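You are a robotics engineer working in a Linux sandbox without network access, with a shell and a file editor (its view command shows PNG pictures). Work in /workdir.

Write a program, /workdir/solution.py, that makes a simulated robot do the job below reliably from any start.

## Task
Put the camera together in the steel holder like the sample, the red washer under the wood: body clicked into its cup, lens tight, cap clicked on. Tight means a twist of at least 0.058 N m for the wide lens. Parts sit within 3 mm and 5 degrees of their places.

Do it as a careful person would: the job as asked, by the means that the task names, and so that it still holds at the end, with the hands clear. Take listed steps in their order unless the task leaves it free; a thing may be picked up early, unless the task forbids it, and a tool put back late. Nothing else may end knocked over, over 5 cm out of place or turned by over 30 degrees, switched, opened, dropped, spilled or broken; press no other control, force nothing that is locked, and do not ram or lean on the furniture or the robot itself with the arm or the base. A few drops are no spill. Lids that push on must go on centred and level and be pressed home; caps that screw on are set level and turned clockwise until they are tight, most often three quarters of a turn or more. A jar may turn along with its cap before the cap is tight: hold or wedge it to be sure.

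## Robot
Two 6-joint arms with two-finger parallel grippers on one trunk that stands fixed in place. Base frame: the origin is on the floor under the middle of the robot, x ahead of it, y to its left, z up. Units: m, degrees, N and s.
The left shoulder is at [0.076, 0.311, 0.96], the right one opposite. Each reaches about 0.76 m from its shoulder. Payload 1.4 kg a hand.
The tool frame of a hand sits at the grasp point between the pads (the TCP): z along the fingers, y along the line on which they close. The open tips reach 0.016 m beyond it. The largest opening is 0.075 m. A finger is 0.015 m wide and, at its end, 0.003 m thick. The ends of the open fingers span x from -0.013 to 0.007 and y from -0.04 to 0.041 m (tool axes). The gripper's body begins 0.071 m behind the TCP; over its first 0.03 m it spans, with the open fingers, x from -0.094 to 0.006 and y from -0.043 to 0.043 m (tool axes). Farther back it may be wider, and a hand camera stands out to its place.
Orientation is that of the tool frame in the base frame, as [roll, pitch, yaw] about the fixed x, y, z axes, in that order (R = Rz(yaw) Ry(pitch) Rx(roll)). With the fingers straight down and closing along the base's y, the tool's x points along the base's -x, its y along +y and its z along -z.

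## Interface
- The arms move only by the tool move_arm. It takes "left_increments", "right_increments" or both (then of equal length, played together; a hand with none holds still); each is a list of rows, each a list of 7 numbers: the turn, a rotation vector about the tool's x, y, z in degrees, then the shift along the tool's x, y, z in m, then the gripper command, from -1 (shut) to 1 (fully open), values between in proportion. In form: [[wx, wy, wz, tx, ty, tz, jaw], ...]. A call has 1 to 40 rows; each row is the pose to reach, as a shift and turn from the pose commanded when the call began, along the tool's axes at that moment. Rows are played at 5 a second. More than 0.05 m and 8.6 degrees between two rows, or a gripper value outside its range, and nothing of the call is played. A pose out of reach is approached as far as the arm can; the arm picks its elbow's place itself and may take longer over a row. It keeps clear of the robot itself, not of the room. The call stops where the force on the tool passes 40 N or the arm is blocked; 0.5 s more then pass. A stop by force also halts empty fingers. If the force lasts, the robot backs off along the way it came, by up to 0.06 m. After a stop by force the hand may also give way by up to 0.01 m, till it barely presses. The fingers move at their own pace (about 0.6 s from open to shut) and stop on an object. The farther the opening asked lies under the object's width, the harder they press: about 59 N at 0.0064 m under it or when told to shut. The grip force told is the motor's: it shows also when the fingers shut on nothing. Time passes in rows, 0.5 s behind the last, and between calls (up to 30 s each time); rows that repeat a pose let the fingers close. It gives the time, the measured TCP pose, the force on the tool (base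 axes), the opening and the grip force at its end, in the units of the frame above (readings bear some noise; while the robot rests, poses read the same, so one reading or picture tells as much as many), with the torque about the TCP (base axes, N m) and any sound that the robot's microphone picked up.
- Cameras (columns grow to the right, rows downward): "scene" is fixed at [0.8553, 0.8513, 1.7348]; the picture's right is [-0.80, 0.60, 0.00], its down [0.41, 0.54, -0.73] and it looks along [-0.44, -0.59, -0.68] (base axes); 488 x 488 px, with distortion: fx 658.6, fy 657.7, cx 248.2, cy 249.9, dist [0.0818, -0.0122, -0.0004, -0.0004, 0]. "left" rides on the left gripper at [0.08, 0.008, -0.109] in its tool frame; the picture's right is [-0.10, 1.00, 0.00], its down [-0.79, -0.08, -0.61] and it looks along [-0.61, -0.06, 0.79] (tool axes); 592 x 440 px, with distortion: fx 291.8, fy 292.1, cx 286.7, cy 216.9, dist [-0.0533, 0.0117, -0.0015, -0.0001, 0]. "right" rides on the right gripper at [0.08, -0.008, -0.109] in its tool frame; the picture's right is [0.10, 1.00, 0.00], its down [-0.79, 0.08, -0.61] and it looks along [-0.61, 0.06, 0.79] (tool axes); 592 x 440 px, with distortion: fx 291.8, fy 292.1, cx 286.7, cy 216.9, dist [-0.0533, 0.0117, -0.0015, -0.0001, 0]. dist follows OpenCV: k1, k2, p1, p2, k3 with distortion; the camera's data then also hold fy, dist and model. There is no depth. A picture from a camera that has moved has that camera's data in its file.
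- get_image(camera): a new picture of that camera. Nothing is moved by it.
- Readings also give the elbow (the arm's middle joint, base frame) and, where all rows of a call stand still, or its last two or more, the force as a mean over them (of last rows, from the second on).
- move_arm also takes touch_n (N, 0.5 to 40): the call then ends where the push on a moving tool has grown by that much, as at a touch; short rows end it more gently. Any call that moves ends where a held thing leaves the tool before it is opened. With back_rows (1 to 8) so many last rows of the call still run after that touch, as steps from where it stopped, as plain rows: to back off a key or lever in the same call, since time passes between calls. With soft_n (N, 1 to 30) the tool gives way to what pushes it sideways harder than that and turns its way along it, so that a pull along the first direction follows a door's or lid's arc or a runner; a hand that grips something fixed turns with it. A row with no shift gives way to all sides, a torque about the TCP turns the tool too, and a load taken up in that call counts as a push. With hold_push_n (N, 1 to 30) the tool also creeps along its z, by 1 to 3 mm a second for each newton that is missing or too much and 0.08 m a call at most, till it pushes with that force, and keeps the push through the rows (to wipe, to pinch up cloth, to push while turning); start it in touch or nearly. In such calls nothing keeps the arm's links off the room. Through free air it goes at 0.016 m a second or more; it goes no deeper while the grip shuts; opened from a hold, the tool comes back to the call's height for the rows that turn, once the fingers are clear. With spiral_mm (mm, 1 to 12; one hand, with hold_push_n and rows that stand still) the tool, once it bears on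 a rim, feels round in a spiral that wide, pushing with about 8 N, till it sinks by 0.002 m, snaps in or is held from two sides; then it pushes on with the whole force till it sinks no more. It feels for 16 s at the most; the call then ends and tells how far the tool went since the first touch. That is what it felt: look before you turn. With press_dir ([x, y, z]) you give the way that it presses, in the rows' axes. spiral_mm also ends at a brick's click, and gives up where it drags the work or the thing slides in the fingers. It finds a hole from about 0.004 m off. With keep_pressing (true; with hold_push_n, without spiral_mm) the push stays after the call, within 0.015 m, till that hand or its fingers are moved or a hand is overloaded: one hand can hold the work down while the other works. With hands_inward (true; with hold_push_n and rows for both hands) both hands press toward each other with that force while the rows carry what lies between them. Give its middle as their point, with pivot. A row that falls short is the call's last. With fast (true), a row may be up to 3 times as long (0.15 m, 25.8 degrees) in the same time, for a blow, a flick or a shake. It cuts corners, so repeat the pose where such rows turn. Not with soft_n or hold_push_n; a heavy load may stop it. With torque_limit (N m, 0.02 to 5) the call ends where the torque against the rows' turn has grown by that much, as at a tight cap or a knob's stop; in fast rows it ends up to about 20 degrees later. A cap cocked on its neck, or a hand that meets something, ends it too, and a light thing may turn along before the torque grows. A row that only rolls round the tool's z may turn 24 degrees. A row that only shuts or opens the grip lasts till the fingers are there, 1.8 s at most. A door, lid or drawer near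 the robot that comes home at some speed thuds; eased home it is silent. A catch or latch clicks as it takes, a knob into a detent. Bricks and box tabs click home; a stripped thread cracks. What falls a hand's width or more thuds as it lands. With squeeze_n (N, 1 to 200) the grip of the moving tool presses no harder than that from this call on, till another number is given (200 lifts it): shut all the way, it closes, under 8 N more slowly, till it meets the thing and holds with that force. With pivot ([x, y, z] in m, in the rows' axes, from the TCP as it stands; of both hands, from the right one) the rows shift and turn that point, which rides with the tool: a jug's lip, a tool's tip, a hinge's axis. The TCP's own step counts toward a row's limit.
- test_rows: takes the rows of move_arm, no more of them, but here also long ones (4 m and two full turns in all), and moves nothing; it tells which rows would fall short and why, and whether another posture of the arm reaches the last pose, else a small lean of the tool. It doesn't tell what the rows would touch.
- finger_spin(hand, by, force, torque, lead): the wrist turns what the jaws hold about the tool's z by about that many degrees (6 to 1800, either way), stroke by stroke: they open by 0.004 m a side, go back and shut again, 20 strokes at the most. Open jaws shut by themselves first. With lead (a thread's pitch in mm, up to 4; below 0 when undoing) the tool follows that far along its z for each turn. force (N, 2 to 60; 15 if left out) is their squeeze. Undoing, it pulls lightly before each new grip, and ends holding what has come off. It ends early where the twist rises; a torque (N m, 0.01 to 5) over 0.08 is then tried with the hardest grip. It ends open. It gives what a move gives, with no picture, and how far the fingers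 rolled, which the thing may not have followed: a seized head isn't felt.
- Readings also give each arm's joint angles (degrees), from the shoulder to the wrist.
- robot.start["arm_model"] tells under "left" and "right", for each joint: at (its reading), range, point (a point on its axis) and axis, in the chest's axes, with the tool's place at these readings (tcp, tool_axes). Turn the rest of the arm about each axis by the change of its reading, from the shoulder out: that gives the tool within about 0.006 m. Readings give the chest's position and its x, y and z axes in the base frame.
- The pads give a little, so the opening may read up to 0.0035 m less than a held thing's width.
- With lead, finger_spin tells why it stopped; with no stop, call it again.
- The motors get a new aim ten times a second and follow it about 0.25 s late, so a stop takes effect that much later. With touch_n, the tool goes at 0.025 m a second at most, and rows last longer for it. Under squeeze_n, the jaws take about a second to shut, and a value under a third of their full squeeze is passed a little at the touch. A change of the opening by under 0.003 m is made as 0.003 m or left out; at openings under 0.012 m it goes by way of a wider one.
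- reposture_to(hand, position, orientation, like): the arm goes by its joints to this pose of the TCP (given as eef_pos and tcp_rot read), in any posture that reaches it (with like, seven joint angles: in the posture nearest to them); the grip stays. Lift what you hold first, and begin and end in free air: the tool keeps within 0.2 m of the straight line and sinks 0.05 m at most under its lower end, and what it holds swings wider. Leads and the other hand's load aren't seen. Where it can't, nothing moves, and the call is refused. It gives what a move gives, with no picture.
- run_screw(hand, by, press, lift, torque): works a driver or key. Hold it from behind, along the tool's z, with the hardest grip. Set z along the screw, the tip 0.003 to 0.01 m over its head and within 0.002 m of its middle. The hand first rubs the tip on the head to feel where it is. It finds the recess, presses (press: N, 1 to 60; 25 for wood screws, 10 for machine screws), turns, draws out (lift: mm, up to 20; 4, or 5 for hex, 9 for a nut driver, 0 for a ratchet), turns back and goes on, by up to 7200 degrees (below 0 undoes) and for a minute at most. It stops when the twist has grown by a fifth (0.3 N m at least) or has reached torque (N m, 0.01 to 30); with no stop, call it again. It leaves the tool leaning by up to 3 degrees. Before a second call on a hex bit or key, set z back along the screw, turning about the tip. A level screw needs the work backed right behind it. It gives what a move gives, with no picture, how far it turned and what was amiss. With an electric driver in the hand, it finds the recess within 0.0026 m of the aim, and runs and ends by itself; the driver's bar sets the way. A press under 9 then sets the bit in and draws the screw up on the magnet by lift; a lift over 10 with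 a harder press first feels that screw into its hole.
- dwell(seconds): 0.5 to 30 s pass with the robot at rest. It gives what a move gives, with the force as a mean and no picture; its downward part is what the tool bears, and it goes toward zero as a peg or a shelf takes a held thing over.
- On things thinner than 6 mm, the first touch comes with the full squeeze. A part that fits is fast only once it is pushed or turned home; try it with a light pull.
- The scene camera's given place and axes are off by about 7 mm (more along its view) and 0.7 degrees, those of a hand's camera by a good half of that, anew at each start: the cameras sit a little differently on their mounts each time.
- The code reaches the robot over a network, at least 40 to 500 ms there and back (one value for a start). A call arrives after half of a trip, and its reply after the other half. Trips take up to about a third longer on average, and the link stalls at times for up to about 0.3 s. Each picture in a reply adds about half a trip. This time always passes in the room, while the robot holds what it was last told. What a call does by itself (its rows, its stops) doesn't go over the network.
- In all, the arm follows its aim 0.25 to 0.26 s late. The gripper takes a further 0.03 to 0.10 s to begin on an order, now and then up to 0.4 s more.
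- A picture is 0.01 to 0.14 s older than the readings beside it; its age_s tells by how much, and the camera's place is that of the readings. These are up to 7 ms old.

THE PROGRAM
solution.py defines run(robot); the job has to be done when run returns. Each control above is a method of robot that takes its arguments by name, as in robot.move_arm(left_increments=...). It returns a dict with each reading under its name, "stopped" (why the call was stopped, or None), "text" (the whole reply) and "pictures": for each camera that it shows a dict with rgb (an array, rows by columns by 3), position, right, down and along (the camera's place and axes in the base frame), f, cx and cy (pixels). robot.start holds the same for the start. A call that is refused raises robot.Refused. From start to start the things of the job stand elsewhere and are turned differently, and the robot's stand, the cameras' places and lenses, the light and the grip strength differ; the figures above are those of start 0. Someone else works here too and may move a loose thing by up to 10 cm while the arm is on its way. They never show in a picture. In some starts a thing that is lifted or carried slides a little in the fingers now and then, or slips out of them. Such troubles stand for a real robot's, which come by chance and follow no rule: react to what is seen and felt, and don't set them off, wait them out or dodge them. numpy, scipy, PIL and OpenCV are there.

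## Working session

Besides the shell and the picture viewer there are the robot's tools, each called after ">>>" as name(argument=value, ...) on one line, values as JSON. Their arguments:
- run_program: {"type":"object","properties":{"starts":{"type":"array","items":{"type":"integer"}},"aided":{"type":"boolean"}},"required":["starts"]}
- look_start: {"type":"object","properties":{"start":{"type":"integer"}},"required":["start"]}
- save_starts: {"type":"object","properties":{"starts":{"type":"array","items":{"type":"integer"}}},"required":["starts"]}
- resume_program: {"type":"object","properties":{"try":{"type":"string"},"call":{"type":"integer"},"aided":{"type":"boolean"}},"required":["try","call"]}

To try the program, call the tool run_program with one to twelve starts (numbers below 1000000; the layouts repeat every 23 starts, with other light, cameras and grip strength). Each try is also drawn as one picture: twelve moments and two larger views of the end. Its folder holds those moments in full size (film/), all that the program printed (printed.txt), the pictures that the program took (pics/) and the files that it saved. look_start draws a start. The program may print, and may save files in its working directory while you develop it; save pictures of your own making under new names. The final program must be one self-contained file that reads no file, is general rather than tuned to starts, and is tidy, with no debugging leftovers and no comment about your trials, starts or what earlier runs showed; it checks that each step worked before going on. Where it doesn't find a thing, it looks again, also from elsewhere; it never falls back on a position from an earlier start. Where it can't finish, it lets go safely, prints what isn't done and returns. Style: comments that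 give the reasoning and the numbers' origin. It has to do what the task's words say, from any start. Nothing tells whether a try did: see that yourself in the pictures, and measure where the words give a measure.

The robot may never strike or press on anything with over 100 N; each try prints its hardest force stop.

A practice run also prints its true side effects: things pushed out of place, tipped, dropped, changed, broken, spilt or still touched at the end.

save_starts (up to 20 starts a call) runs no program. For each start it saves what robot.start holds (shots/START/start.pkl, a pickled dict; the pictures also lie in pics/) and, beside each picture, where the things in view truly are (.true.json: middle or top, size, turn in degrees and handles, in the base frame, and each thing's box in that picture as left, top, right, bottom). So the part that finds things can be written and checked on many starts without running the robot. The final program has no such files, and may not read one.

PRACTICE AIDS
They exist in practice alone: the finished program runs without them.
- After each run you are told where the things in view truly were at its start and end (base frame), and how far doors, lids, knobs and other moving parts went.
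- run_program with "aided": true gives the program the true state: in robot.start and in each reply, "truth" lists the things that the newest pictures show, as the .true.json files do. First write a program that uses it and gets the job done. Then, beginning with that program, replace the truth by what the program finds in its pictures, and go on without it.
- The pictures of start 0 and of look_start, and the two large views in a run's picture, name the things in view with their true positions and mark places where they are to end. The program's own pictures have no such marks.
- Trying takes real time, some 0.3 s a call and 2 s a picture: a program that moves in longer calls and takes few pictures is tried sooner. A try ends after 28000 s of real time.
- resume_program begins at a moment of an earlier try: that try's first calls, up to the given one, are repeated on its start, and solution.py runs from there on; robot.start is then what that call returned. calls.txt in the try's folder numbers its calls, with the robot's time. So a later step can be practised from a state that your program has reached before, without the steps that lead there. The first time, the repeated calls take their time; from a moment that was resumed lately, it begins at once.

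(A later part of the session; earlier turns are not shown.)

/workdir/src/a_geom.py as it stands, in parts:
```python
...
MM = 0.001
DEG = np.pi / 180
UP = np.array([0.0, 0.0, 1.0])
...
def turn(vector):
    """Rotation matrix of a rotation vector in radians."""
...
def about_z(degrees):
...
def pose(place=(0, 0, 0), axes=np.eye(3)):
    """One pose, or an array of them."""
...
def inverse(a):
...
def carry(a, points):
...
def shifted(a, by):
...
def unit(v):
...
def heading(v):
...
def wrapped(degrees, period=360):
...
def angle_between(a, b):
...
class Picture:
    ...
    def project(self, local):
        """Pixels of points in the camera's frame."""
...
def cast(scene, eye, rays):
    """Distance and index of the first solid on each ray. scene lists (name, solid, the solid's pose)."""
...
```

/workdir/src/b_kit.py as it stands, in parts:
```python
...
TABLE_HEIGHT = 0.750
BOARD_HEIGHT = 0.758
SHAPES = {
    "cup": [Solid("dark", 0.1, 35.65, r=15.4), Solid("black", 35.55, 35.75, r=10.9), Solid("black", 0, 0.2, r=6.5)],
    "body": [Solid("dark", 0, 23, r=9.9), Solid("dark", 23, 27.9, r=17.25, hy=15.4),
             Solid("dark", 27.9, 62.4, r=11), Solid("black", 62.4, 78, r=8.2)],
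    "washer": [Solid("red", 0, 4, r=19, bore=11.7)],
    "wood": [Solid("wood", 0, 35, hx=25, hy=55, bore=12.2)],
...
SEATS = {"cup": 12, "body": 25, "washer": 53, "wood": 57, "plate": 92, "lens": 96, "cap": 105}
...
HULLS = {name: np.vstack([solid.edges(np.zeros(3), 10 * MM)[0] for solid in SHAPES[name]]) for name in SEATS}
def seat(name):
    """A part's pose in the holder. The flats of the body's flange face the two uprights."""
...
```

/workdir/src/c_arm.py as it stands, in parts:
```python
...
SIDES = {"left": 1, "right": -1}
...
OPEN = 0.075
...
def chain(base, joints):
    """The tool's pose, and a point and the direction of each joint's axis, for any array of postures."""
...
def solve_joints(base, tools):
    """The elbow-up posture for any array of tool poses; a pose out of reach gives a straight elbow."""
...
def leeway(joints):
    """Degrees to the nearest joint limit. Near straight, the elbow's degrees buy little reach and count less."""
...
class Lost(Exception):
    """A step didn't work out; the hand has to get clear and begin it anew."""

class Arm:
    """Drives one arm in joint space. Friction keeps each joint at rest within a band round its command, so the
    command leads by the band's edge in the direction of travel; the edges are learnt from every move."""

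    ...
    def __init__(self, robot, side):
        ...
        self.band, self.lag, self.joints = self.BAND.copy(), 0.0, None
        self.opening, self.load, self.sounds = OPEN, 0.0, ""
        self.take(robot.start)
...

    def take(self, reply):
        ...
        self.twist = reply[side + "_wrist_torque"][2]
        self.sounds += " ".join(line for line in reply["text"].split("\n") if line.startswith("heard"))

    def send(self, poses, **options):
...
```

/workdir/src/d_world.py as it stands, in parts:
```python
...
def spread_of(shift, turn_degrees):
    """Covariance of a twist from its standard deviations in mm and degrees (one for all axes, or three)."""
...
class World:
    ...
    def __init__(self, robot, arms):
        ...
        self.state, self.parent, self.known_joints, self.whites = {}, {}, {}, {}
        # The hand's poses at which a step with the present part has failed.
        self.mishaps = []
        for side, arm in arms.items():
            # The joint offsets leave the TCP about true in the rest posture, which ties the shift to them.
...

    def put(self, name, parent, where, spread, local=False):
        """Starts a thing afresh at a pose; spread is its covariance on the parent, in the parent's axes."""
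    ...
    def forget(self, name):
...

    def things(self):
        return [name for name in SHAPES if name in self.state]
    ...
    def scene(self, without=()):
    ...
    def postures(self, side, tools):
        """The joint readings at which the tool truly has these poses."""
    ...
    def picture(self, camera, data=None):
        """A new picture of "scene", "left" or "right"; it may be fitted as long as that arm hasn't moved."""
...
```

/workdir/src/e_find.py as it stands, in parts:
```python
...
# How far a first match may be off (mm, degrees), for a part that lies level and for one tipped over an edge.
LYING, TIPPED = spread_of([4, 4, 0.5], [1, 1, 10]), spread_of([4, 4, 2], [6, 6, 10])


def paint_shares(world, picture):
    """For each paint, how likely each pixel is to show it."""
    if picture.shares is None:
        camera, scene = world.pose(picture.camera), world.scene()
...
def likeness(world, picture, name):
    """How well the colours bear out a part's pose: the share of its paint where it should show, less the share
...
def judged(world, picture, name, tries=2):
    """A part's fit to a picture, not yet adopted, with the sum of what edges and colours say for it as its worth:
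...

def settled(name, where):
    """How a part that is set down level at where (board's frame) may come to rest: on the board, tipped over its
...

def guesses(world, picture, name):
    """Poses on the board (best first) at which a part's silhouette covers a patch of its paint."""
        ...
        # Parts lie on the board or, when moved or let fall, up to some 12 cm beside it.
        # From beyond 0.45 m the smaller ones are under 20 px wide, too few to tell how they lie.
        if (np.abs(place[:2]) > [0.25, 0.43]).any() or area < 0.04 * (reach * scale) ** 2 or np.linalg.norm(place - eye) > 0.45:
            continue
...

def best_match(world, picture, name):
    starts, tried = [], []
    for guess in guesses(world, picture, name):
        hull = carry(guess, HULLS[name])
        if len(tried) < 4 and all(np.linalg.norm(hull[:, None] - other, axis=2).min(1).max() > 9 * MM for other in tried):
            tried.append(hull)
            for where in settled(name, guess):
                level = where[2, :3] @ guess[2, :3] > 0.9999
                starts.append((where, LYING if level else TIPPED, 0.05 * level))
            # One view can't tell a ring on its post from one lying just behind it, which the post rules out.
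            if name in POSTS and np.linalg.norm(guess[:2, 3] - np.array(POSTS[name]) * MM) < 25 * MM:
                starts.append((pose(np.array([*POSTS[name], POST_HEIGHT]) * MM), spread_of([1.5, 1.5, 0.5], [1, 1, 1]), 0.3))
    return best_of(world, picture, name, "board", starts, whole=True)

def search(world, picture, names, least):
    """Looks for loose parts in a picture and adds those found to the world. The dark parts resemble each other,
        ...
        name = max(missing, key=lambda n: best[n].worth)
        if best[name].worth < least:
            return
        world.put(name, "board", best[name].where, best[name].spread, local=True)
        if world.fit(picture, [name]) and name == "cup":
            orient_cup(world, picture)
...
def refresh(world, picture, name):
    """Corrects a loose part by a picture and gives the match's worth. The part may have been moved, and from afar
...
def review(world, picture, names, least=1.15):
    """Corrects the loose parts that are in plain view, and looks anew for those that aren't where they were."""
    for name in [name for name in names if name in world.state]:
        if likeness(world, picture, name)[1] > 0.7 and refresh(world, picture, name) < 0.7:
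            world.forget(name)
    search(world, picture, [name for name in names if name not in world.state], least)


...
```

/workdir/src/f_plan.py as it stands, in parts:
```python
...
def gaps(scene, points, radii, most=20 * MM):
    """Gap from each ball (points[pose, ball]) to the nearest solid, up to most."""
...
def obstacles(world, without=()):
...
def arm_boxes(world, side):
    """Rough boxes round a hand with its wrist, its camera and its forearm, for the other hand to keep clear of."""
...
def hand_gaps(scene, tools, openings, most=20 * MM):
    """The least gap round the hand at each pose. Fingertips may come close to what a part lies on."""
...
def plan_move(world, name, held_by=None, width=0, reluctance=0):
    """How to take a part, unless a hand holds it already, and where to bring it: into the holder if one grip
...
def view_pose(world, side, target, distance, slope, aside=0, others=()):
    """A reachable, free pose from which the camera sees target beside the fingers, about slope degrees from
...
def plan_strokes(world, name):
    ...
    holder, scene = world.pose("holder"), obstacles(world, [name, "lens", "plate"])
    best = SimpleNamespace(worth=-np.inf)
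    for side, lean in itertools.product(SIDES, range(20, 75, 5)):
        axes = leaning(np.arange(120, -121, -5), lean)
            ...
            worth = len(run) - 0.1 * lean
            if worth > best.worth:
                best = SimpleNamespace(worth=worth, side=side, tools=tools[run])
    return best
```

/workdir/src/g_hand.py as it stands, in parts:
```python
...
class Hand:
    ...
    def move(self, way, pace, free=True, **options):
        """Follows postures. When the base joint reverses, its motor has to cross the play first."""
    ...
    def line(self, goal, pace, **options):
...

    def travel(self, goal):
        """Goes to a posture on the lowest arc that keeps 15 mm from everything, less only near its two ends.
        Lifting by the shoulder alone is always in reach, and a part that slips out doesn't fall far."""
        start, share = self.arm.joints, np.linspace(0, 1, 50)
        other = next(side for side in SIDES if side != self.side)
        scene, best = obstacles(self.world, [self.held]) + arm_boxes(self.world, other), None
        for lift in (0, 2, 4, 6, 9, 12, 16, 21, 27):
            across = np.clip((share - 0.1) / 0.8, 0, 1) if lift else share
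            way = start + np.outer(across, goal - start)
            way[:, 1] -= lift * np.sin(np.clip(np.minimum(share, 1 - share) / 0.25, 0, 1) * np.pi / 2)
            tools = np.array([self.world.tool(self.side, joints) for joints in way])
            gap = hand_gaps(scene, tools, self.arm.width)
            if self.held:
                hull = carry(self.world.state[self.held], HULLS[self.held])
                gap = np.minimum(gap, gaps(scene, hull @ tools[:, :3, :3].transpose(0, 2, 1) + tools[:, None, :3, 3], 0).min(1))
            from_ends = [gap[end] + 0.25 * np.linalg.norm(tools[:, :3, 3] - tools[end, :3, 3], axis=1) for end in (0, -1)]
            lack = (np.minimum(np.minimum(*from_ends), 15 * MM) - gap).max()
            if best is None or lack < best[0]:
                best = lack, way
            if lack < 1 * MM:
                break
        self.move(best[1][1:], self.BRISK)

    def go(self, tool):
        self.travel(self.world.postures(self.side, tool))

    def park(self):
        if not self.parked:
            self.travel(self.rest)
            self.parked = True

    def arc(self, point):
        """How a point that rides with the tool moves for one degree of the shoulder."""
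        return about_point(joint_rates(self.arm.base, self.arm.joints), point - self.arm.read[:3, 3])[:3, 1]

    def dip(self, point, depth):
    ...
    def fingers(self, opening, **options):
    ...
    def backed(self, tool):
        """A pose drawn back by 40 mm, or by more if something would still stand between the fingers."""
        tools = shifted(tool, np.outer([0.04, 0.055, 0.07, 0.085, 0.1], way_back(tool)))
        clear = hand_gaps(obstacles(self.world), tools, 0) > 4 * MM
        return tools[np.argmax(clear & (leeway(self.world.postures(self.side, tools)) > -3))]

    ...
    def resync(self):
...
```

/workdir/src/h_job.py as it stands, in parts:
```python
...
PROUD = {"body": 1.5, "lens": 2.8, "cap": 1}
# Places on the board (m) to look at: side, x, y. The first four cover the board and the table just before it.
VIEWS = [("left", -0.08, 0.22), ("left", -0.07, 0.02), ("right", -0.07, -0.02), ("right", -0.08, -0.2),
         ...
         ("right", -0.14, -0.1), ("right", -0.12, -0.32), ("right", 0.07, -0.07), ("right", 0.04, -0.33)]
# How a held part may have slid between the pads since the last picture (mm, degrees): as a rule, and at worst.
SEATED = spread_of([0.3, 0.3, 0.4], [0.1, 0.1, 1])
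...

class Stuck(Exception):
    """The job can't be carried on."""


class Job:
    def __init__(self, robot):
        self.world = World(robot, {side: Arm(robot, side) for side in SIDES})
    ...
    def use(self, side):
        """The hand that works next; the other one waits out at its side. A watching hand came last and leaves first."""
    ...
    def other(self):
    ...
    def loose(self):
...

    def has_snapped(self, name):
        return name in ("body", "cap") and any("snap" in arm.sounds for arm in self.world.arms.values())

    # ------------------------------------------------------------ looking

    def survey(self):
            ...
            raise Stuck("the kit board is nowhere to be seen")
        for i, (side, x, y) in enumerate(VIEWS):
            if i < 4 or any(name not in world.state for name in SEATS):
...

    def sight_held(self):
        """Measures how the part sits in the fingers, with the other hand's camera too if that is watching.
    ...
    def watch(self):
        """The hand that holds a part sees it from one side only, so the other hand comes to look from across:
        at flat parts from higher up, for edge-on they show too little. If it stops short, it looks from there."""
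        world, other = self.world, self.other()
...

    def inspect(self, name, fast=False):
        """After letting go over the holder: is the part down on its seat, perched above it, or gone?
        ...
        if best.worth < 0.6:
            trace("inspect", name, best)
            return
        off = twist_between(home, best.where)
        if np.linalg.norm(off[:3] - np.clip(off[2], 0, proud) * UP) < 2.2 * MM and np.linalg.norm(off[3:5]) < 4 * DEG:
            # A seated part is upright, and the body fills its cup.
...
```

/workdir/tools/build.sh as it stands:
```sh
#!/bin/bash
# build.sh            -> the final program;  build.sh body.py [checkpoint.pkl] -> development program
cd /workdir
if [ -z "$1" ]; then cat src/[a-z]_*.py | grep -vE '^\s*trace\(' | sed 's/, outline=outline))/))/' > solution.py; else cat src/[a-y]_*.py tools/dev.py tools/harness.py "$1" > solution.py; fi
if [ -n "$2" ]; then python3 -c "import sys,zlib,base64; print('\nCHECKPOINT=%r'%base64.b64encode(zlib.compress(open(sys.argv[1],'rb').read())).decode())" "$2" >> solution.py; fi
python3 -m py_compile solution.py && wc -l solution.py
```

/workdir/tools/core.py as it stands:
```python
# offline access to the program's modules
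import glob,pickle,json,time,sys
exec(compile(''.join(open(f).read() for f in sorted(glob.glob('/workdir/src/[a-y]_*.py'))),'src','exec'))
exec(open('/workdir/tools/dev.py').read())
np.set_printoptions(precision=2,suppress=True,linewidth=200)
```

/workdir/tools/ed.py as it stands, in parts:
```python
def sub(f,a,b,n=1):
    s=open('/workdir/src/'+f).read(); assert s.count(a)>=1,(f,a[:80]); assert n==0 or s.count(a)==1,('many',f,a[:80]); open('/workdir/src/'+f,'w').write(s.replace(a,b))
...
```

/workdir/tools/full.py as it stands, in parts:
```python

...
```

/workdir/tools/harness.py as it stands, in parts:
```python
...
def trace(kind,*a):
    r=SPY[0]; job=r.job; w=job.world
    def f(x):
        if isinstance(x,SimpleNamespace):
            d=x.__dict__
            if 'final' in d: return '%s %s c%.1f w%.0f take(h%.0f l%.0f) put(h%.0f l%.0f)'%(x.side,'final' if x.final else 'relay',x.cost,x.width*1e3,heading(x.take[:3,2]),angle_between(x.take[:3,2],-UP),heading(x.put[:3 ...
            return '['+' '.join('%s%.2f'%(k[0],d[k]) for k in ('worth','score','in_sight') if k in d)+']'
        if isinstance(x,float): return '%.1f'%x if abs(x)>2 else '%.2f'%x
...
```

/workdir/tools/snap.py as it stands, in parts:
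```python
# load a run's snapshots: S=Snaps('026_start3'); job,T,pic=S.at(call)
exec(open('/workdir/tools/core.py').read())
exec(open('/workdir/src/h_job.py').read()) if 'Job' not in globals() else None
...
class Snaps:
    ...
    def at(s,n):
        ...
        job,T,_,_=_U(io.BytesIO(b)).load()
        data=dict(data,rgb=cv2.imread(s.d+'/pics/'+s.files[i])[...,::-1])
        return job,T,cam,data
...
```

```bash
cd /workdir; sed -n 1,215p src/a_geom.py
```

```text
import contextlib
import copy
import itertools
from types import SimpleNamespace

import cv2
import numpy as np
from scipy.spatial import cKDTree
from scipy.spatial.transform import Rotation

MM = 0.001
DEG = np.pi / 180
UP = np.array([0.0, 0.0, 1.0])


# ---------------------------------------------------------------- poses
# A pose is a 4 x 4 matrix. A twist is a shift and a rotation vector (base axes) about a pose's own origin.

def turn(vector):
    """Rotation matrix of a rotation vector in radians."""
    return cv2.Rodrigues(np.asarray(vector, float))[0]


def turn_of(matrix):
    return Rotation.from_matrix(matrix).as_rotvec()


def about_z(degrees):
    return turn([0, 0, degrees * DEG])


def about_y(degrees):
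    return turn([0, degrees * DEG, 0])


def pose(place=(0, 0, 0), axes=np.eye(3)):
    """One pose, or an array of them."""
    out = np.zeros(np.broadcast_shapes(np.shape(place)[:-1], np.shape(axes)[:-2]) + (4, 4))
    out[..., :3, :3], out[..., :3, 3], out[..., 3, 3] = axes, place, 1
    return out


def inverse(a):
    return pose(-a[:3, :3].T @ a[:3, 3], a[:3, :3].T)


def carry(a, points):
    return np.asarray(points, float) @ a[:3, :3].T + a[:3, 3]


def shifted(a, by):
    return pose(a[..., :3, 3] + by, a[..., :3, :3])


def twisted(a, twist):
    return pose(a[:3, 3] + twist[:3], turn(twist[3:]) @ a[:3, :3])


def twist_between(a, b):
    return np.r_[b[:3, 3] - a[:3, 3], turn_of(b[:3, :3] @ a[:3, :3].T)]


def unit(v):
    v = np.asarray(v, float)
    return v / np.maximum(np.linalg.norm(v, axis=-1, keepdims=True), 1e-12)


def cross_matrix(v):
    return np.array([[0, -v[2], v[1]], [v[2], 0, -v[0]], [-v[1], v[0], 0]])


def heading(v):
    return np.arctan2(v[1], v[0]) / DEG


def wrapped(degrees, period=360):
    return (degrees + period / 2) % period - period / 2


def angle_between(a, b):
    return np.arccos(np.clip(unit(a) @ unit(b), -1, 1)) / DEG


# ---------------------------------------------------------------- shapes

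class Solid:
    """A box or a cylinder along z, perhaps with flats and a bore. Sizes are given in mm."""

    def __init__(self, paint, z0, z1, r=0, hx=0, hy=0, bore=0, at=(0, 0), frame=np.eye(4), traced=True):
        self.paint, self.traced = paint, traced
        self.r, self.bore = r * MM, bore * MM
        self.low = np.array([-(hx or r), -(hy or r), z0]) * MM
        self.high = np.array([hx or r, hy or r, z1]) * MM
        self.frame = frame @ pose([at[0] * MM, at[1] * MM, 0])
        self.corners = np.array(list(itertools.product(*zip(self.low, self.high))))
        self.hull = self.edges(np.zeros(3), self.r / 3)[0] if r else self.corners

    def hit(self, eye, rays):
        """How far each ray (own frame) goes before it enters the solid; inf where it misses."""
        with np.errstate(divide="ignore", invalid="ignore"):
            a, b = (self.low - eye) / rays, (self.high - eye) / rays
            near, far = np.minimum(a, b).max(1), np.maximum(a, b).min(1)
            square = rays[:, 0] ** 2 + rays[:, 1] ** 2
            middle = -(rays[:, :2] @ eye[:2]) / square
            miss = eye[:2] @ eye[:2] - middle ** 2 * square
            if self.r:
                half = np.sqrt((self.r ** 2 - miss) / square)
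                near, far = np.maximum(near, middle - half), np.minimum(far, middle + half)
            if self.bore:
                half = np.sqrt((self.bore ** 2 - miss) / square)
                near = np.where(np.abs(near - middle) < half, middle + half, near)
            return np.where((near < far) & (near > 0), near, np.inf)

    def distance(self, points):
        """Distance of points (own frame) from the solid, with its bore taken as filled."""
        out = np.maximum(self.low - points, points - self.high)
        if self.r:
            out[:, 0] = np.maximum(np.hypot(points[:, 0], points[:, 1]) - self.r, out[:, 1])
            out[:, 1] = -1
        return np.linalg.norm(np.maximum(out, 0), axis=1) + np.minimum(out.max(1), 0)

    def edges(self, eye, spacing):
        """Points and tangents on the edges and on the outline as seen from eye (own frame)."""
        points, tangents = [], []

        def line(a, b):
            a, b = np.array(a), np.array(b)
            count = int(np.clip(np.linalg.norm(b - a) / spacing, 1, 110))
            points.append(a + np.outer((np.arange(count) + 0.5) / count, b - a))
            tangents.append(np.tile(unit(b - a), (count, 1)))

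        def circle(radius, z):
            count = int(np.clip(2 * np.pi * radius / spacing, 8, 90))
            angle = np.arange(count) * 2 * np.pi / count
            cos, sin = np.cos(angle), np.sin(angle)
            flat = np.abs(radius * sin) > self.high[1]
            points.append(np.c_[radius * cos, np.clip(radius * sin, self.low[1], self.high[1]), np.full(count, z)])
            tangents.append(unit(np.c_[-sin, np.where(flat, 0, cos), np.zeros(count)]))

        (x0, y0, z0), (x1, y1, z1) = self.low, self.high
        if self.r:
            circle(self.r, z0)
            circle(self.r, z1)
            away = np.hypot(eye[0], eye[1])
            if away > self.r:
                for side in (-1, 1):
                    angle = np.arctan2(eye[1], eye[0]) + side * np.arccos(self.r / away)
                    x, y = self.r * np.cos(angle), self.r * np.sin(angle)
                    if abs(y) <= y1:
                        line((x, y, z0), (x, y, z1))
        else:
            ring = [(x0, y0), (x1, y0), (x1, y1), (x0, y1)]
            for a, b in zip(ring, ring[1:] + ring[:1]):
                line((*a, z0), (*b, z0))
                line((*a, z1), (*b, z1))
                line((*a, z0), (*a, z1))
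        if self.bore:
            circle(self.bore, z0)
            circle(self.bore, z1)
        return np.vstack(points), np.vstack(tangents)


# Typical colours (red, green, blue) of the materials. Only the sense of their differences is used.
PAINTS = {"dark": (50, 50, 53), "black": (10, 10, 10), "steel": (140, 140, 145), "white": (170, 170, 175),
          "table": (170, 125, 90), "wood": (115, 68, 45), "pale": (150, 115, 70), "blue": (45, 75, 155),
          "red": (150, 28, 28), "brass": (185, 135, 40)}
PAINT_INDEX = {name: i for i, name in enumerate(PAINTS)}
# Rows: brightness, red against blue, green against both.
OPPONENT = np.array([[1 / 3, 1 / 3, 1 / 3], [1, 0, -1], [-0.5, 1, -0.5]])


def edge_filters():
    """For each pair of paints the mix of channels that rises from the first to the second, and whether its
    sign can be trusted: between like materials only the light decides which side is brighter."""
    colours = np.array(list(PAINTS.values()), float) @ OPPONENT.T
    count = len(colours)
    mix, signed = np.zeros((count, count, 3)), np.zeros((count, count), bool)
    for i in range(count):
        for j in range(count):
            step = colours[j] - colours[i]
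            dim = min(colours[i, 0], colours[j, 0]) < 80
            step[0] *= (1.0 if abs(step[0]) > 35 else 0.0) if dim else 0.0
            signed[i, j] = np.linalg.norm(step) > 30
            mix[i, j] = unit(step * [1.5, 1, 1]) if signed[i, j] else (1, 0, 0)
    return mix, signed


EDGE_MIX, EDGE_SIGNED = edge_filters()


class Picture:
    """A picture with its lens. The camera's frame is x right, y down, z along the view."""

    def __init__(self, data):
        self.rgb = np.asarray(data["rgb"])
        self.height, self.width = self.rgb.shape[:2]
        self.focal = np.array([data["f"], data.get("fy", data["f"])], float)
        self.centre = np.array([data["cx"], data["cy"]], float)
        self.dist = np.array(data.get("dist", np.zeros(5)), float)
        axes = np.array([data["right"], data["down"], data["along"]], float).T
        self.read = pose(data["position"], Rotation.from_matrix(axes).as_matrix())
        self.channels = cv2.GaussianBlur((self.rgb @ OPPONENT.T).astype(np.float32), (0, 0), 0.7)
        self.hidden, self.shares = np.zeros((self.height, self.width), np.uint8), None

    def project(self, local):
        """Pixels of points in the camera's frame."""
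        k1, k2, p1, p2, k3 = self.dist
        x, y = np.clip(local[:, :2] / np.maximum(local[:, 2:], 1e-3), -3, 3).T
        r2 = x * x + y * y
        gain = 1 + r2 * (k1 + r2 * (k2 + r2 * k3))
        return np.c_[x * gain + 2 * p1 * x * y + p2 * (r2 + 2 * x * x),
                     y * gain + 2 * p2 * x * y + p1 * (r2 + 2 * y * y)] * self.focal + self.centre

    def rays(self, pixels):
        lens = np.array([[self.focal[0], 0, self.centre[0]], [0, self.focal[1], self.centre[1]], [0, 0, 1]])
```

```bash
cd /workdir; export OMP_NUM_THREADS=1; sed -n 215,262p src/a_geom.py; cat > /tmp/t.py <<'E'
exec(open('/workdir/tools/snap.py').read())
ims=[]
for run,n in (('038_start83',207),('038_start78',172),('038_start84',269)):
    S=Snaps(run); job,T,pic=S.look(n); w=job.world
    f=judged(w,pic,'plate'); print(run,np.linalg.norm((w.pose('plate')-w.pose(pic.camera))[:3,3]),likeness(w,pic,'plate'),f.worth,f.score)
    c=pic.project(carry(inverse(w.pose(pic.camera))@w.pose('plate'),HULLS['plate'])).mean(0)
    ims.append(show(job,pic,['plate'],None,np.r_[c-[60,40],c+[60,40]],sc=3))
sheet(ims,3)
E
python3 /tmp/t.py
```

```text
        lens = np.array([[self.focal[0], 0, self.centre[0]], [0, self.focal[1], self.centre[1]], [0, 0, 1]])
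        flat = cv2.undistortPoints(np.asarray(pixels, float).reshape(-1, 1, 2), lens, self.dist)[:, 0]
        return unit(np.c_[flat, np.ones(len(flat))])

    def shows(self, local, margin=3):
        """Which points (camera frame) fall into the picture and beside the gripper."""
        pixels = self.project(local)
        inside = ((local[:, 2] > 0.02) & (np.abs(local[:, :2]).max(1) < 1.5 * local[:, 2]) & (pixels >= margin).all(1)
                  & (pixels < [self.width - 1 - margin, self.height - 1 - margin]).all(1))
        u, v = np.round(pixels[inside]).astype(int).T
        inside[inside] = self.hidden[v, u] == 0
        return inside

    def sample(self, pixels, image=None):
        pixels = np.asarray(pixels, np.float32)
        return cv2.remap(self.channels if image is None else image, pixels[..., 0], pixels[..., 1],
                         cv2.INTER_LINEAR, borderMode=cv2.BORDER_REPLICATE)


def cast(scene, eye, rays):
    """Distance and index of the first solid on each ray. scene lists (name, solid, the solid's pose)."""
    depth, index = np.full(len(rays), np.inf), np.full(len(rays), -1)
    for i, (_, solid, frame) in enumerate(scene):
        towards = carry(frame, (solid.low + solid.high) / 2) - eye
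        reach = np.linalg.norm(solid.high - solid.low) / 2
        near = np.flatnonzero(towards @ towards - (rays @ towards) ** 2 < reach ** 2)
        if len(near):
            far = solid.hit((eye - frame[:3, 3]) @ frame[:3, :3], rays[near] @ frame[:3, :3])
            first = far < depth[near]
            depth[near[first]], index[near[first]] = far[first], i
    return depth, index


class Outline:
    """The visible edge points of some things in one picture, with the colour step expected at each."""

    def __init__(self, picture, camera, scene, names, spacing=3.5):
        eye, back = camera[:3, 3], inverse(camera)
        points, tangents, source = [np.zeros((0, 3))], [np.zeros((0, 3))], [np.zeros(0, int)]
        for i, (name, solid, frame) in enumerate(scene):
            if name in names and solid.traced:
                away = np.linalg.norm(frame[:3, 3] - eye)
                p, t = solid.edges(carry(inverse(frame), eye), spacing * away / picture.focal[0])
                points.append(carry(frame, p))
                tangents.append(t @ frame[:3, :3].T)
                source.append(np.full(len(p), i))
        points, tangents, source = np.vstack(points), np.vstack(tangents), np.concatenate(source)
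        keep = picture.shows(carry(back, points))
038_start83 0.5623440065434424 (np.float64(0.1222027346793104), np.float64(0.9245283018867925), np.float64(0.9961389961389961)) 0.6160550372457978 0.47746997160475674
038_start78 0.5653685015889415 (np.float64(0.05134446435560922), np.float64(0.9279279279279279), np.float64(0.9683794466403162)) 0.4991810499131307 0.4446730724140688
038_start84 0.6441310254361403 (np.float64(0.13385867480030453), np.float64(0.8221343873517787), np.float64(0.9969788519637462)) 0.6436616423895587 0.5062251031605454
```

```bash
cd /workdir; export OMP_NUM_THREADS=1; cp -r src keep/src_038
python3 - <<'E'
exec(open('/workdir/tools/ed.py').read())
between('e_find.py','def settled(name, where):','def guesses(','''def surface(scene, points, side):
    """Heights of the topmost (side 1) or lowest (side -1) face on the plumb lines through some points."""
    eye = points.mean(0) + side * 10 * UP
    rays = unit(points - eye)
    return eye[2] + rays[:, 2] * cast(scene, eye, rays)[0]


def settled(name, guess, eye, scene):
    """How a part that seems to lie level on the board at guess may truly rest on the scene (all in the board's
    frame): at some height on the line of sight, tilted so that its middle is lowest. Near the bound between two
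    ways, 6 mm aside, both are given."""
    hull = carry(guess, HULLS[name])
    middle, foot = hull.mean(0), hull.mean(0) * [1, 1, 0]
    x, y = np.meshgrid(*(np.arange(low, high, 2.5 * MM) for low, high in zip(hull.min(0)[:2], hull.max(0)[:2])))
    points = np.c_[x.ravel(), y.ravel(), np.zeros(x.size)]
    points[:, 2] = surface([(name, solid, guess @ solid.frame) for solid in SHAPES[name]], points, -1)
    points = points[np.isfinite(points[:, 2])] - foot
    rises, ways = points @ TILTS[:, 2].T, []
    for aside, height in itertools.product([(0, 0, 0), (1, 0, 0), (-1, 0, 0), (0, 1, 0), (0, -1, 0)], np.arange(-8, 44, 4) * MM):
        place = foot + (eye - middle) * height / (eye - middle)[2] + 6 * MM * np.array(aside)
        floor = np.maximum(surface(scene, (points + place) * [1, 1, 0], 1), TABLE_HEIGHT - BOARD_HEIGHT)
        heights = (floor[:, None] - rises).max(0)
        best = np.argmin(heights + middle[2] * TILTS[:, 2, 2] + 0.3 * MM * TILTS[:, 2, :2].any(1))
        # At the steepest tilt it would slide off whatever it leans on.
        if abs(heights[best] - height) < 2.1 * MM and TILTS[best, 2, 2] > np.cos(31 * DEG):
            way = pose([*place[:2], heights[best]], TILTS[best]) @ shifted(guess, -foot)
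            if all(angle_between(way[2, :3], other[2, :3]) > 9 or abs(way[2, 3] - other[2, 3]) > 5 * MM for other in ways):
                ways.append(way)
    return ways


''')
sub('e_find.py','''LYING, TIPPED = spread_of([4, 4, 0.5], [1, 1, 10]), spread_of([4, 4, 2], [6, 6, 10])
''','''LYING, TIPPED = spread_of([4, 4, 0.5], [1, 1, 10]), spread_of([4, 4, 2], [6, 6, 10])
# The ways a part may be tipped: not at all, or by up to 32 degrees to any side.
TILTS = np.array([np.eye(3)] + [turn(about_z(axis)[:, 0] * angle * DEG) for angle in range(2, 33, 2) for axis in range(0, 360, 15)])
# From beyond this (m) the smaller parts are under 20 px wide, too few to tell how they lie.
SIGHT = 0.45
''')
sub('e_find.py','''        # From beyond 0.45 m the smaller ones are under 20 px wide, too few to tell how they lie.
''','')
sub('e_find.py','np.linalg.norm(place - eye) > 0.45:','np.linalg.norm(place - eye) > SIGHT:')
between('e_find.py','def best_match(','            # One view can','''def best_match(world, picture, name):
    back, starts, tried = inverse(world.pose("board")), [], []
    eye = (back @ world.pose(picture.camera))[:3, 3]
    # Only a part that has fallen can lie on other things than the board and the table.
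    under = [(owner, solid, back @ frame) for owner, solid, frame in world.scene([name]) if name == world.fallen or solid.paint == "white"]
    for guess in guesses(world, picture, name):
        hull = carry(guess, HULLS[name])
        if len(tried) < 4 and all(np.linalg.norm(hull[:, None] - other, axis=2).min(1).max() > 9 * MM for other in tried):
            tried.append(hull)
            for where in settled(name, guess, eye, under):
                level = where[2, :3] @ guess[2, :3] > 0.9999
                starts.append((where, LYING if level else TIPPED, 0.05 * level))
''')
sub('e_find.py','''        if best[name].worth < least:
            return
''','''        if best[name].worth < least:
            world.leads.update({name: carry(world.pose("board"), best[name].where[:3, 3]) for name in missing if best[name].worth > 0.7})
            return
''')
sub('e_find.py','''    for name in [name for name in names if name in world.state]:
        if likeness(world, picture, name)[1] > 0.7 and refresh(world, picture, name) < 0.7:
            world.forget(name)
''','''    for name in [name for name in names if name in world.state]:
        near = np.linalg.norm((world.pose(name) - world.pose(picture.camera))[:3, 3]) < SIGHT
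        if near and likeness(world, picture, name)[1] > 0.7 and refresh(world, picture, name) < 0.7:
            world.lose(name)
''')
sub('d_world.py','''        # The hand's poses at which a step with the present part has failed.
        self.mishaps = []
''','''        # The hand's poses at which a step with the present part has failed, and its name if it has fallen.
        self.mishaps, self.fallen = [], None
        # Where missing parts were last, or seem to be.
        self.leads = {}
''')
sub('d_world.py','''    def things(self):''','''    def lose(self, name):
        self.leads[name] = self.pose(name)[:3, 3] * [1, 1, 0] + BOARD_HEIGHT * UP
        self.forget(name)

    def things(self):''')
E
grep -n "forget\|last_seen" src/*.py
```

```text
src/d_world.py:64:    def forget(self, name):
src/d_world.py:69:        self.forget(name)
src/e_find.py:27:        world.forget(name)
src/e_find.py:139:        world.forget(name)
src/e_find.py:260:        world.forget(name)
src/h_job.py:137:        world.forget(name)
src/h_job.py:184:                world.forget(name)
src/h_job.py:423:            self.locate(name, self.last_seen)
src/h_job.py:425:            self.last_seen = world.pose(name)[:3, 3]
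src/h_job.py:451:            world.forget(name)
src/h_job.py:452:            self.last_seen = hand.pose()[:3, 3] * [1, 1, 0] + BOARD_HEIGHT * UP
src/h_job.py:454:        if name in world.built() or (dropped and np.linalg.norm(self.last_seen - world.pose("holder")[:3, 3]) < 60 * MM):
src/h_job.py:459:        self.last_seen, self.world.mishaps = self.world.pose("board")[:3, 3], []
```

```bash
cd /workdir; export OMP_NUM_THREADS=1; python3 - <<'E'
exec(open('/workdir/tools/ed.py').read())
between('h_job.py','# Places on the board (m) to look at','# How a held part may have slid','''# Places on the board (m) to look at. The first four cover the board and the table just before it.
VIEWS = [(-0.08, 0.22), (-0.07, 0.02), (-0.07, -0.02), (-0.08, -0.2), (-0.12, 0.33), (0.06, 0.3), (-0.14, 0.1), (0.07, 0.1),
         (-0.14, -0.1), (-0.12, -0.32), (0.07, -0.07), (0.04, -0.33)]
''')
between('h_job.py','    def has_snapped(','    # ------------------------------------------------------------ looking','''    def told(self, words):
        """How often the robot has reported something since work on the present part began."""
        return sum(words in line for arm in self.world.arms.values() for line in arm.reports)

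    def has_snapped(self, name):
        return name in ("body", "cap") and self.told("snap") > 0

''')
between('h_job.py','        for i, (side, x, y) in enumerate(VIEWS):','    def sight_held(','''        for x, y in VIEWS[:4]:
            self.view(carry(world.pose("board"), [x, y, 0]), 0.28, 30)
        for name in SEATS:
            self.comb(name, 0.26, 30)

    def view(self, target, distance, slope, aside=0, least=1.15):
        """Looks at a place, by the hand on that half of the board if it can, and updates all loose parts in sight."""
        across = carry(inverse(self.world.pose("board")), target)[1]
        for side in sorted(SIDES, key=lambda side: -SIDES[side] * across):
            tool = view_pose(self.world, side, target, distance, slope, aside)
            if tool is not None:
                hand = self.use(side)
                hand.arm.opening = OPEN
                hand.go(tool)
                review(self.world, hand.look(), self.loose(), least)
                return

    def comb(self, name, *manner):
        """Looks at one place after the other until a part is found, always nearest to where it seems to be."""
        world, seen = self.world, []
        places = [carry(world.pose("board"), [x, y, 0]) for x, y in VIEWS]
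        while places and name not in world.state:
            lead = world.leads.get(name, places[0])
            places.sort(key=lambda place: np.linalg.norm(place - lead))
            is_new = name in world.leads and all(np.linalg.norm(lead - place) > 30 * MM for place in seen)
            seen.append(lead if is_new else places.pop(0))
            self.view(seen[-1], *manner)

    def locate(self, name):
        """Combs the board, then again from other angles and with less asked of the match, and looks on the stack."""
        for manner in [(0.26, 30), (0.2, 40, 30, 1.0), (0.3, 20, -30, 1.0)]:
            self.comb(name, *manner)
        if name not in self.world.state:
            self.view(carry(self.world.pose("holder"), seat(name)[:3, 3]), 0.2, 45)
            self.inspect(name)
        if name not in self.world.state:
            raise Stuck(f"the {name} is nowhere to be seen")

''')
between('h_job.py','        at flat parts from higher up, for edge-on','    def inspect(','''        at flat parts from higher up, for edge-on they show too little. Each time that the robot has to keep
        the arms from meeting, it stays 4 cm farther off."""
        world, other = self.world, self.other()
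        target = carry(world.pose("holder"), 85 * MM * UP)
        sight = heading(target - world.pose(self.hand.side + " camera")[:3, 3])
        aside = wrapped(sight + 90 - heading(target - other.arm.base), 180)
        slope = 72 if self.hand.held in ("cup", "body") else 58
        for distance in (0.22, 0.26, 0.3)[min(self.told("meet the other arm"), 2):]:
            tool = view_pose(world, other.side, target, distance, slope, aside, arm_boxes(world, self.hand.side))
            trace("watch", sight, distance, None if tool is None else heading(tool[:3, 2]))
            if tool is not None:
                other.arm.opening = OPEN
                with contextlib.suppress(Lost):
                    other.go(tool)
                    return
                other.resync()

''')
sub('h_job.py','''            trace("inspect", name, best)
            return
''','''            trace("inspect", name, best)
            world.leads[name], world.fallen = world.pose("holder")[:3, 3], name
            return
''')
sub('h_job.py','''                world.forget(name)
                raise Lost(f"the {name} isn't where it was")''','''                world.lose(name)
                raise Lost(f"the {name} isn't where it was")''')
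sub('h_job.py','''            self.locate(name, self.last_seen)
        else:
            self.last_seen = world.pose(name)[:3, 3]
''','''            self.locate(name)
        else:
''')
sub('h_job.py','''            world.forget(name)
            self.last_seen = hand.pose()[:3, 3] * [1, 1, 0] + BOARD_HEIGHT * UP
''','''            world.lose(name)
            world.fallen = name
''')
sub('h_job.py','np.linalg.norm(self.last_seen - world.pose("holder")[:3, 3])','np.linalg.norm(world.leads[name] - world.pose("holder")[:3, 3])')
sub('h_job.py','''        self.last_seen, self.world.mishaps = self.world.pose("board")[:3, 3], []
        for arm in self.world.arms.values():
            arm.sounds = ""
''','''        self.world.mishaps, self.world.fallen = [], None
        for arm in self.world.arms.values():
            arm.reports = []
''')
sub('c_arm.py','self.opening, self.load, self.sounds = OPEN, 0.0, ""','self.opening, self.load, self.reports = OPEN, 0.0, []')
sub('c_arm.py','''        self.sounds += " ".join(line for line in reply["text"].split("\\n") if line.startswith("heard"))''',
'''        self.reports += [line for line in reply["text"].split("\\n") if line.startswith("heard") or "out of reach" in line]''')
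between('g_hand.py','    def travel(','    def go(','''    def travel(self, goal):
        """Goes to a posture on the lowest arc that keeps 15 mm from everything, less only near its two ends.
        Lifting by the shoulder alone is always in reach, and a part that slips out doesn't fall far. Where every
        arc is too close, as under the wood's overhang, the hand also leaves or comes 5 cm along its fingers."""
        world, arm, share = self.world, self.arm, np.linspace(0, 1, 50)
        other = next(side for side in SIDES if side != self.side)
        scene, best = obstacles(world, [self.held]) + arm_boxes(world, other), None

        def drawn_back(joints):
            tool = chain(arm.base, joints)[0]
            way = solve_joints(arm.base, shifted(tool, -np.outer(np.linspace(0, 0.05, 8), tool[:3, 2])))
            return [joints[None]] + [way] * bool(leeway(way[-1]) > 0)

        for out, back, lift in itertools.product(drawn_back(arm.joints), drawn_back(goal), (0, 2, 4, 6, 9, 12, 16, 21, 27)):
            across = np.clip((share - 0.1) / 0.8, 0, 1) if lift else share
            way = out[-1] + np.outer(across, back[-1] - out[-1])
            way[:, 1] -= lift * np.sin(np.clip(np.minimum(share, 1 - share) / 0.25, 0, 1) * np.pi / 2)
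            way = np.vstack([out[:-1], way, back[-2::-1]])
            tools = np.array([world.tool(self.side, joints) for joints in way])
            # Empty fingers change their opening on the way.
            gap = np.min([hand_gaps(scene, tools, width) for width in {arm.width, arm.width if self.held else arm.opening}], 0)
            if self.held:
                hull = carry(world.state[self.held], HULLS[self.held])
                gap = np.minimum(gap, gaps(scene, hull @ tools[:, :3, :3].transpose(0, 2, 1) + tools[:, None, :3, 3], 0).min(1))
            from_ends = [gap[end] + 0.25 * np.linalg.norm(tools[:, :3, 3] - tools[end, :3, 3], axis=1) for end in (0, -1)]
            lack = (np.minimum(np.minimum(*from_ends), 15 * MM) - gap).max()
            if best is None or lack < best[0] - 0.5 * MM:
                best = lack, way
                trace("candidate", len(out), len(back), lift, lack / MM, gap[0] / MM, gap[-1] / MM, gap.min() / MM)
            if lack < 1 * MM:
                break
        trace("travel")
        self.move(best[1][1:], self.BRISK)

''')
s=open('/workdir/tools/harness.py').read()
s=s.replace("""    r=SPY[0]; job=r.job; w=job.world
""","""    r=SPY[0]; job=r.job; w=job.world
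    if kind=='candidate': CAND[:]=a; return
    if kind=='travel':
        if CAND[3]>1.5 or CAND[0]>1 or CAND[1]>1: LOG.append('%d travel out%d back%d lift%d lack%.1f ends %.1f %.1f min %.1f'%(r.n,*CAND))
        return
""").replace("LOG=[]","LOG=[]; CAND=[]")
open('/workdir/tools/harness.py','w').write(s)
E
cat tools/core.py
cat > /tmp/t.py <<'E'
exec(open('/workdir/tools/snap.py').read())
import time
def trace(kind,*a):
    if kind=='candidate': print('   ',np.round(a,1))
for run,n in (('038_start83',276),('038_start78',232)):
    S=Snaps(run); job,T,pic=S.look(n); w=job.world; h=job.hand
    w.put('wood','body',inverse(seat('body'))@seat('wood'),SEATED,local=True)
    h.move=lambda *a,**k:None
    for goal in (w.postures(h.side,view_pose(w,h.side,w.pose('board')[:3,3],0.26,30,0)),h.rest):
        h.arm.opening=OPEN; t=time.time(); h.travel(goal); print(run,time.time()-t)
E
python3 /tmp/t.py
```

```text
# offline access to the program's modules
import glob,pickle,json,time,sys
exec(compile(''.join(open(f).read() for f in sorted(glob.glob('/workdir/src/[a-y]_*.py'))),'src','exec'))
exec(open('/workdir/tools/dev.py').read())
np.set_printoptions(precision=2,suppress=True,linewidth=200)
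    [  1.    1.    0.   29.9   1.8  20.  -17.3]
    [ 1.   1.   4.  23.7  1.8 20.  -8.7]
    [ 1.   1.   6.  20.8  1.8 20.  -8.2]
    [ 1.   1.   9.  18.5  1.8 20.  -3.8]
    [ 1.   1.  12.  16.1  1.8 20.  -1.9]
    [ 1.   1.  16.  15.   1.8 20.  -1.9]
    [ 1.   1.  27.  12.3  1.8 20.  -2.2]
    [ 8.   1.   6.   9.   1.8 20.   1.8]
    [ 8.   1.   9.   0.   1.8 20.   1.8]
038_start83 0.44452905654907227
    [  1.    1.    0.   32.5   1.8  20.  -17.5]
    [  1.    1.    6.   26.8   1.8  20.  -12.6]
    [ 1.   1.   9.  19.3  1.8 20.  -4.4]
    [ 1.   1.  12.  16.1  1.8 20.  -1.9]
    [ 1.   1.  16.  15.   1.8 20.  -1.9]
    [ 1.   1.  27.  12.3  1.8 20.  -2.2]
    [ 8.   1.   6.  11.7  1.8 20.   1.8]
    [ 8.   1.   9.   0.   1.8 20.   1.8]
038_start83 0.2653782367706299
    [ 1.   1.   0.  19.8  2.6 20.  -7.3]
    [ 1.   1.   2.  17.1  2.6 20.  -6.8]
    [ 1.   1.  21.  11.3  2.6 20.  -1. ]
    [ 8.   1.   0.   6.1  2.6 20.   2.6]
    [ 8.   1.   2.   1.6  2.6 20.   2.6]
038_start78 0.7733824253082275
    [  1.    1.    0.   32.4   2.6  20.  -17.4]
    [ 1.   1.   2.  22.4  2.6 20.  -7.4]
    [ 1.   1.   4.  16.1  2.6 20.  -3.8]
    [ 1.   1.  21.  11.3  2.6 20.  -1. ]
    [ 8.   1.   4.   4.5  2.6 20.   2.6]
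    [ 8.   1.   6.   1.5  2.6 20.   2.6]
038_start78 0.34752655029296875
```

```bash
cd /workdir; export OMP_NUM_THREADS=1; python3 - <<'E'
exec(open('/workdir/tools/ed.py').read())
sub('g_hand.py','''        clear = hand_gaps(obstacles(self.world), tools, 0) > 4 * MM
        return tools[np.argmax(clear & (leeway(self.world.postures(self.side, tools)) > -3))]''','''        in_reach = leeway(self.world.postures(self.side, tools)) > -3
        return tools[np.argmax(np.where(in_reach, hand_gaps(obstacles(self.world), tools, 0, 8 * MM), -np.inf))]''')
sub('g_hand.py','"""A pose drawn back by 40 mm, or by more if something would still stand between the fingers."""','"""A pose drawn back by 40 mm, or by more until shut fingers would be 8 mm from everything."""')
s=open('/workdir/tools/core.py').read().replace("glob.glob('/workdir/src/[a-y]_*.py')","glob.glob(__import__('os').environ.get('SRC','/workdir/src')+'/[a-y]_*.py')")
open('/workdir/tools/core.py','w').write(s)
s=open('/workdir/tools/snap.py').read().replace("        data=dict(data,rgb","        for a,v in (('fallen',None),('leads',{})): job.world.__dict__.setdefault(a,v)\n        data=dict(data,rgb")
open('/workdir/tools/snap.py','w').write(s)
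E
cat > tools/t8.py <<'E'
# fresh search in the survey pictures of recent runs; SRC=dir picks the code
exec(open('/workdir/tools/snap.py').read())
def trace(*a): pass
out={}
for d in sorted(glob.glob('/workdir/runs/03[0-8]_start*')):
    run=os.path.basename(d)
    if run[:3] not in ('030','031','032','034','038'): continue
    S=Snaps(run)
    for n in [s[0] for s in S.S if s[1]!='scene'][:4]:
        try: job,T,pic=S.look(n)
        except Exception as e: print(run,n,repr(e)); continue
        w=job.world
        for p in SEATS: w.forget(p)
        t=time.time(); search(w,pic,list(SEATS),1.15); t=time.time()-t
        for p in SEATS:
            if p in w.state and p in T and 'board' in T:
                a=carry(inverse(T['board'])@T[p],HULLS[p]); b=carry(w.state[p],HULLS[p])
                out[run,n,p]=(np.linalg.norm(a.mean(0)-b.mean(0))*1e3,abs(angle_between(T[p][:3,2],UP)-angle_between(w.state[p][:3,2],UP)),t)
pickle.dump(out,open(sys.argv[1],'wb'))
E
(SRC=/workdir/keep/src_038 timeout 570 python3 tools/t8.py /tmp/old.pkl > /tmp/old.txt 2>&1 &); time timeout 575 python3 tools/t8.py /tmp/new.pkl | tail -5; tail -3 /tmp/old.txt
```

```text
real	8m48.966s
user	8m42.213s
sys	0m1.521s
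```

```bash
cd /workdir; ls -la /tmp/old.pkl /tmp/new.pkl; python3 - <<'E'
import pickle,numpy as np
o,n=(pickle.load(open('/tmp/%s.pkl'%k,'rb')) for k in('old','new'))
for k,d in(('old',o),('new',n)):
    v=np.array(list(d.values())); print(k,len(d),'bad',((v[:,0]>6)|(v[:,1]>8)).sum(),'median',np.median(v,0))
bad=lambda v:v[0]>6 or v[1]>8
for k in sorted(set(o)|set(n)):
    a,b=o.get(k),n.get(k)
    if (a is None)!=(b is None) or bad(a)!=bad(b): print(k,a and np.round(a[:2],1),b and np.round(b[:2],1))
E
```

```text
-rw-r--r-- 1 agent agent 29607 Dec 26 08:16 /tmp/new.pkl
-rw-r--r-- 1 agent agent 29667 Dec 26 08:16 /tmp/old.pkl
old 489 bad 6 median [0.86550367 0.33265901 3.38488889]
new 488 bad 5 median [0.89438732 0.33062377 3.74209356]
('031_start21', 5, 'body') [0.7 0.1] None
('038_start78', 5, 'lens') [ 4.9 20.6] [1.5 1.1]
```

```bash
cd /workdir; export OMP_NUM_THREADS=1; cat > /tmp/t.py <<'E'
exec(open('/workdir/tools/snap.py').read())
def trace(*a): pass
S=Snaps('031_start21'); job,T,pic=S.look(5); w=job.world
for p in SEATS: w.forget(p)
search(w,pic,list(SEATS),1.15); print([p for p in SEATS if p in w.state],best_match(w,pic,'body').worth,w.leads)
for run,calls,name in (('038_start83',(318,320,325,327,332,334,345,350,352),'plate'),('038_start83',(301,),'plate'),('038_start76',(213,),'wood'),('038_start76',(271,286),'plate'),('038_start74',(98,),'body')):
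    S=Snaps(run)
    for n in calls:
        job,T,pic=S.look(n); w=job.world; w.fallen=name; w.forget(name)
        t=time.time(); b=best_match(w,pic,name); t=time.time()-t
        if b.worth: w.put(name,'board',b.where,b.spread,local=True); print(run,n,'%.2f %.1fs'%(b.worth,t),'T',rel(T,name),'E',est(job,name))
        else: print(run,n,'none')
job,T,pic=Snaps('038_start83').look(320); w=job.world; w.fallen='plate'; print(refresh(w,pic,'plate'),est(job,'plate')); w.mishaps=[]
m=plan_move(w,'plate'); print(m.cost,m.final,m.side,heading(m.take[:3,2]),angle_between(m.take[:3,2],-UP))
E
python3 /tmp/t.py
```

```text
['cup', 'washer', 'wood', 'plate', 'lens', 'cap'] 1.1358161045634723 {'body': array([0.62, 0.03, 0.78])}
038_start83 318 1.54 0.3s T plate -10.5 187.9 6.1 t16.0 y-99 E plate -11.4 188.5 6.5 t16.3 y2
038_start83 320 1.19 0.4s T plate -10.5 187.9 6.1 t16.0 y-99 E plate -11.9 189.6 6.6 t16.5 y5
038_start83 325 1.51 0.3s T plate -10.5 187.9 6.1 t16.0 y-99 E plate -11.4 189.0 6.4 t15.9 y2
038_start83 327 1.21 0.5s T plate -10.5 187.9 6.1 t16.0 y-99 E plate -8.4 187.0 5.1 t16.4 y0
038_start83 332 1.54 0.3s T plate -10.5 187.9 6.1 t16.0 y-99 E plate -11.5 189.3 6.5 t16.5 y2
038_start83 334 none
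038_start83 345 1.44 0.5s T plate -10.5 187.9 6.1 t16.0 y-99 E plate -11.9 189.7 6.4 t16.4 y0
038_start83 350 1.54 0.3s T plate -10.5 187.9 6.1 t16.0 y-99 E plate -11.5 189.3 6.2 t16.5 y2
038_start83 352 none
038_start83 301 1.90 0.7s T plate -19.0 210.0 7.0 t0.0 y-91 E plate -20.0 210.3 7.1 t0.3 y0
038_start76 213 1.56 2.0s T wood -131.2 145.2 5.6 t6.0 y6 E wood -132.5 147.3 5.8 t5.2 y5
038_start76 271 1.88 0.6s T plate -19.0 210.0 7.0 t0.0 y-95 E plate -19.0 211.7 7.1 t0.2 y-0
038_start76 286 1.91 0.6s T plate -21.0 210.0 7.0 t0.0 y-95 E plate -20.7 211.4 6.9 t0.2 y-0
038_start74 98 1.52 0.9s T body -149.4 71.9 18.8 t97.0 y178 E body -149.3 72.0 19.0 t97.1 y178
1.15 plate -11.7 188.3 6.1 t16.4 y5
2.33405620973081 True left -63.07472123270162 43.45756484207879
```

```bash
cd /workdir; python3 - <<'E'
exec(open('/workdir/tools/ed.py').read())
sub('f_plan.py','''    best = SimpleNamespace(worth=-np.inf)
    for side, lean in itertools.product(SIDES, range(20, 75, 5)):''','''    best = SimpleNamespace(worth=-3)
    for side, lean in itertools.product(SIDES, range(20, 75, 5)):''') if 0 else None
sub('f_plan.py','''            if worth > best.worth:
                best = SimpleNamespace(worth=worth, side=side, tools=tools[run])
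    return best''','''            if len(run) > 3 and worth > best.worth:
                best = SimpleNamespace(worth=worth, side=side, tools=tools[run])
    if np.isinf(best.worth):
        raise Stuck(f"neither hand can work on the {name} where the holder stands")
    return best''')
sub('h_job.py','''class Stuck(Exception):
    """The job can't be carried on."""


''','')
sub('c_arm.py','''class Arm:
''','''class Stuck(Exception):
    """The job can't be carried on."""


class Arm:
''')
E
tools/build.sh tools/full.py
```

```text
2244 solution.py
```

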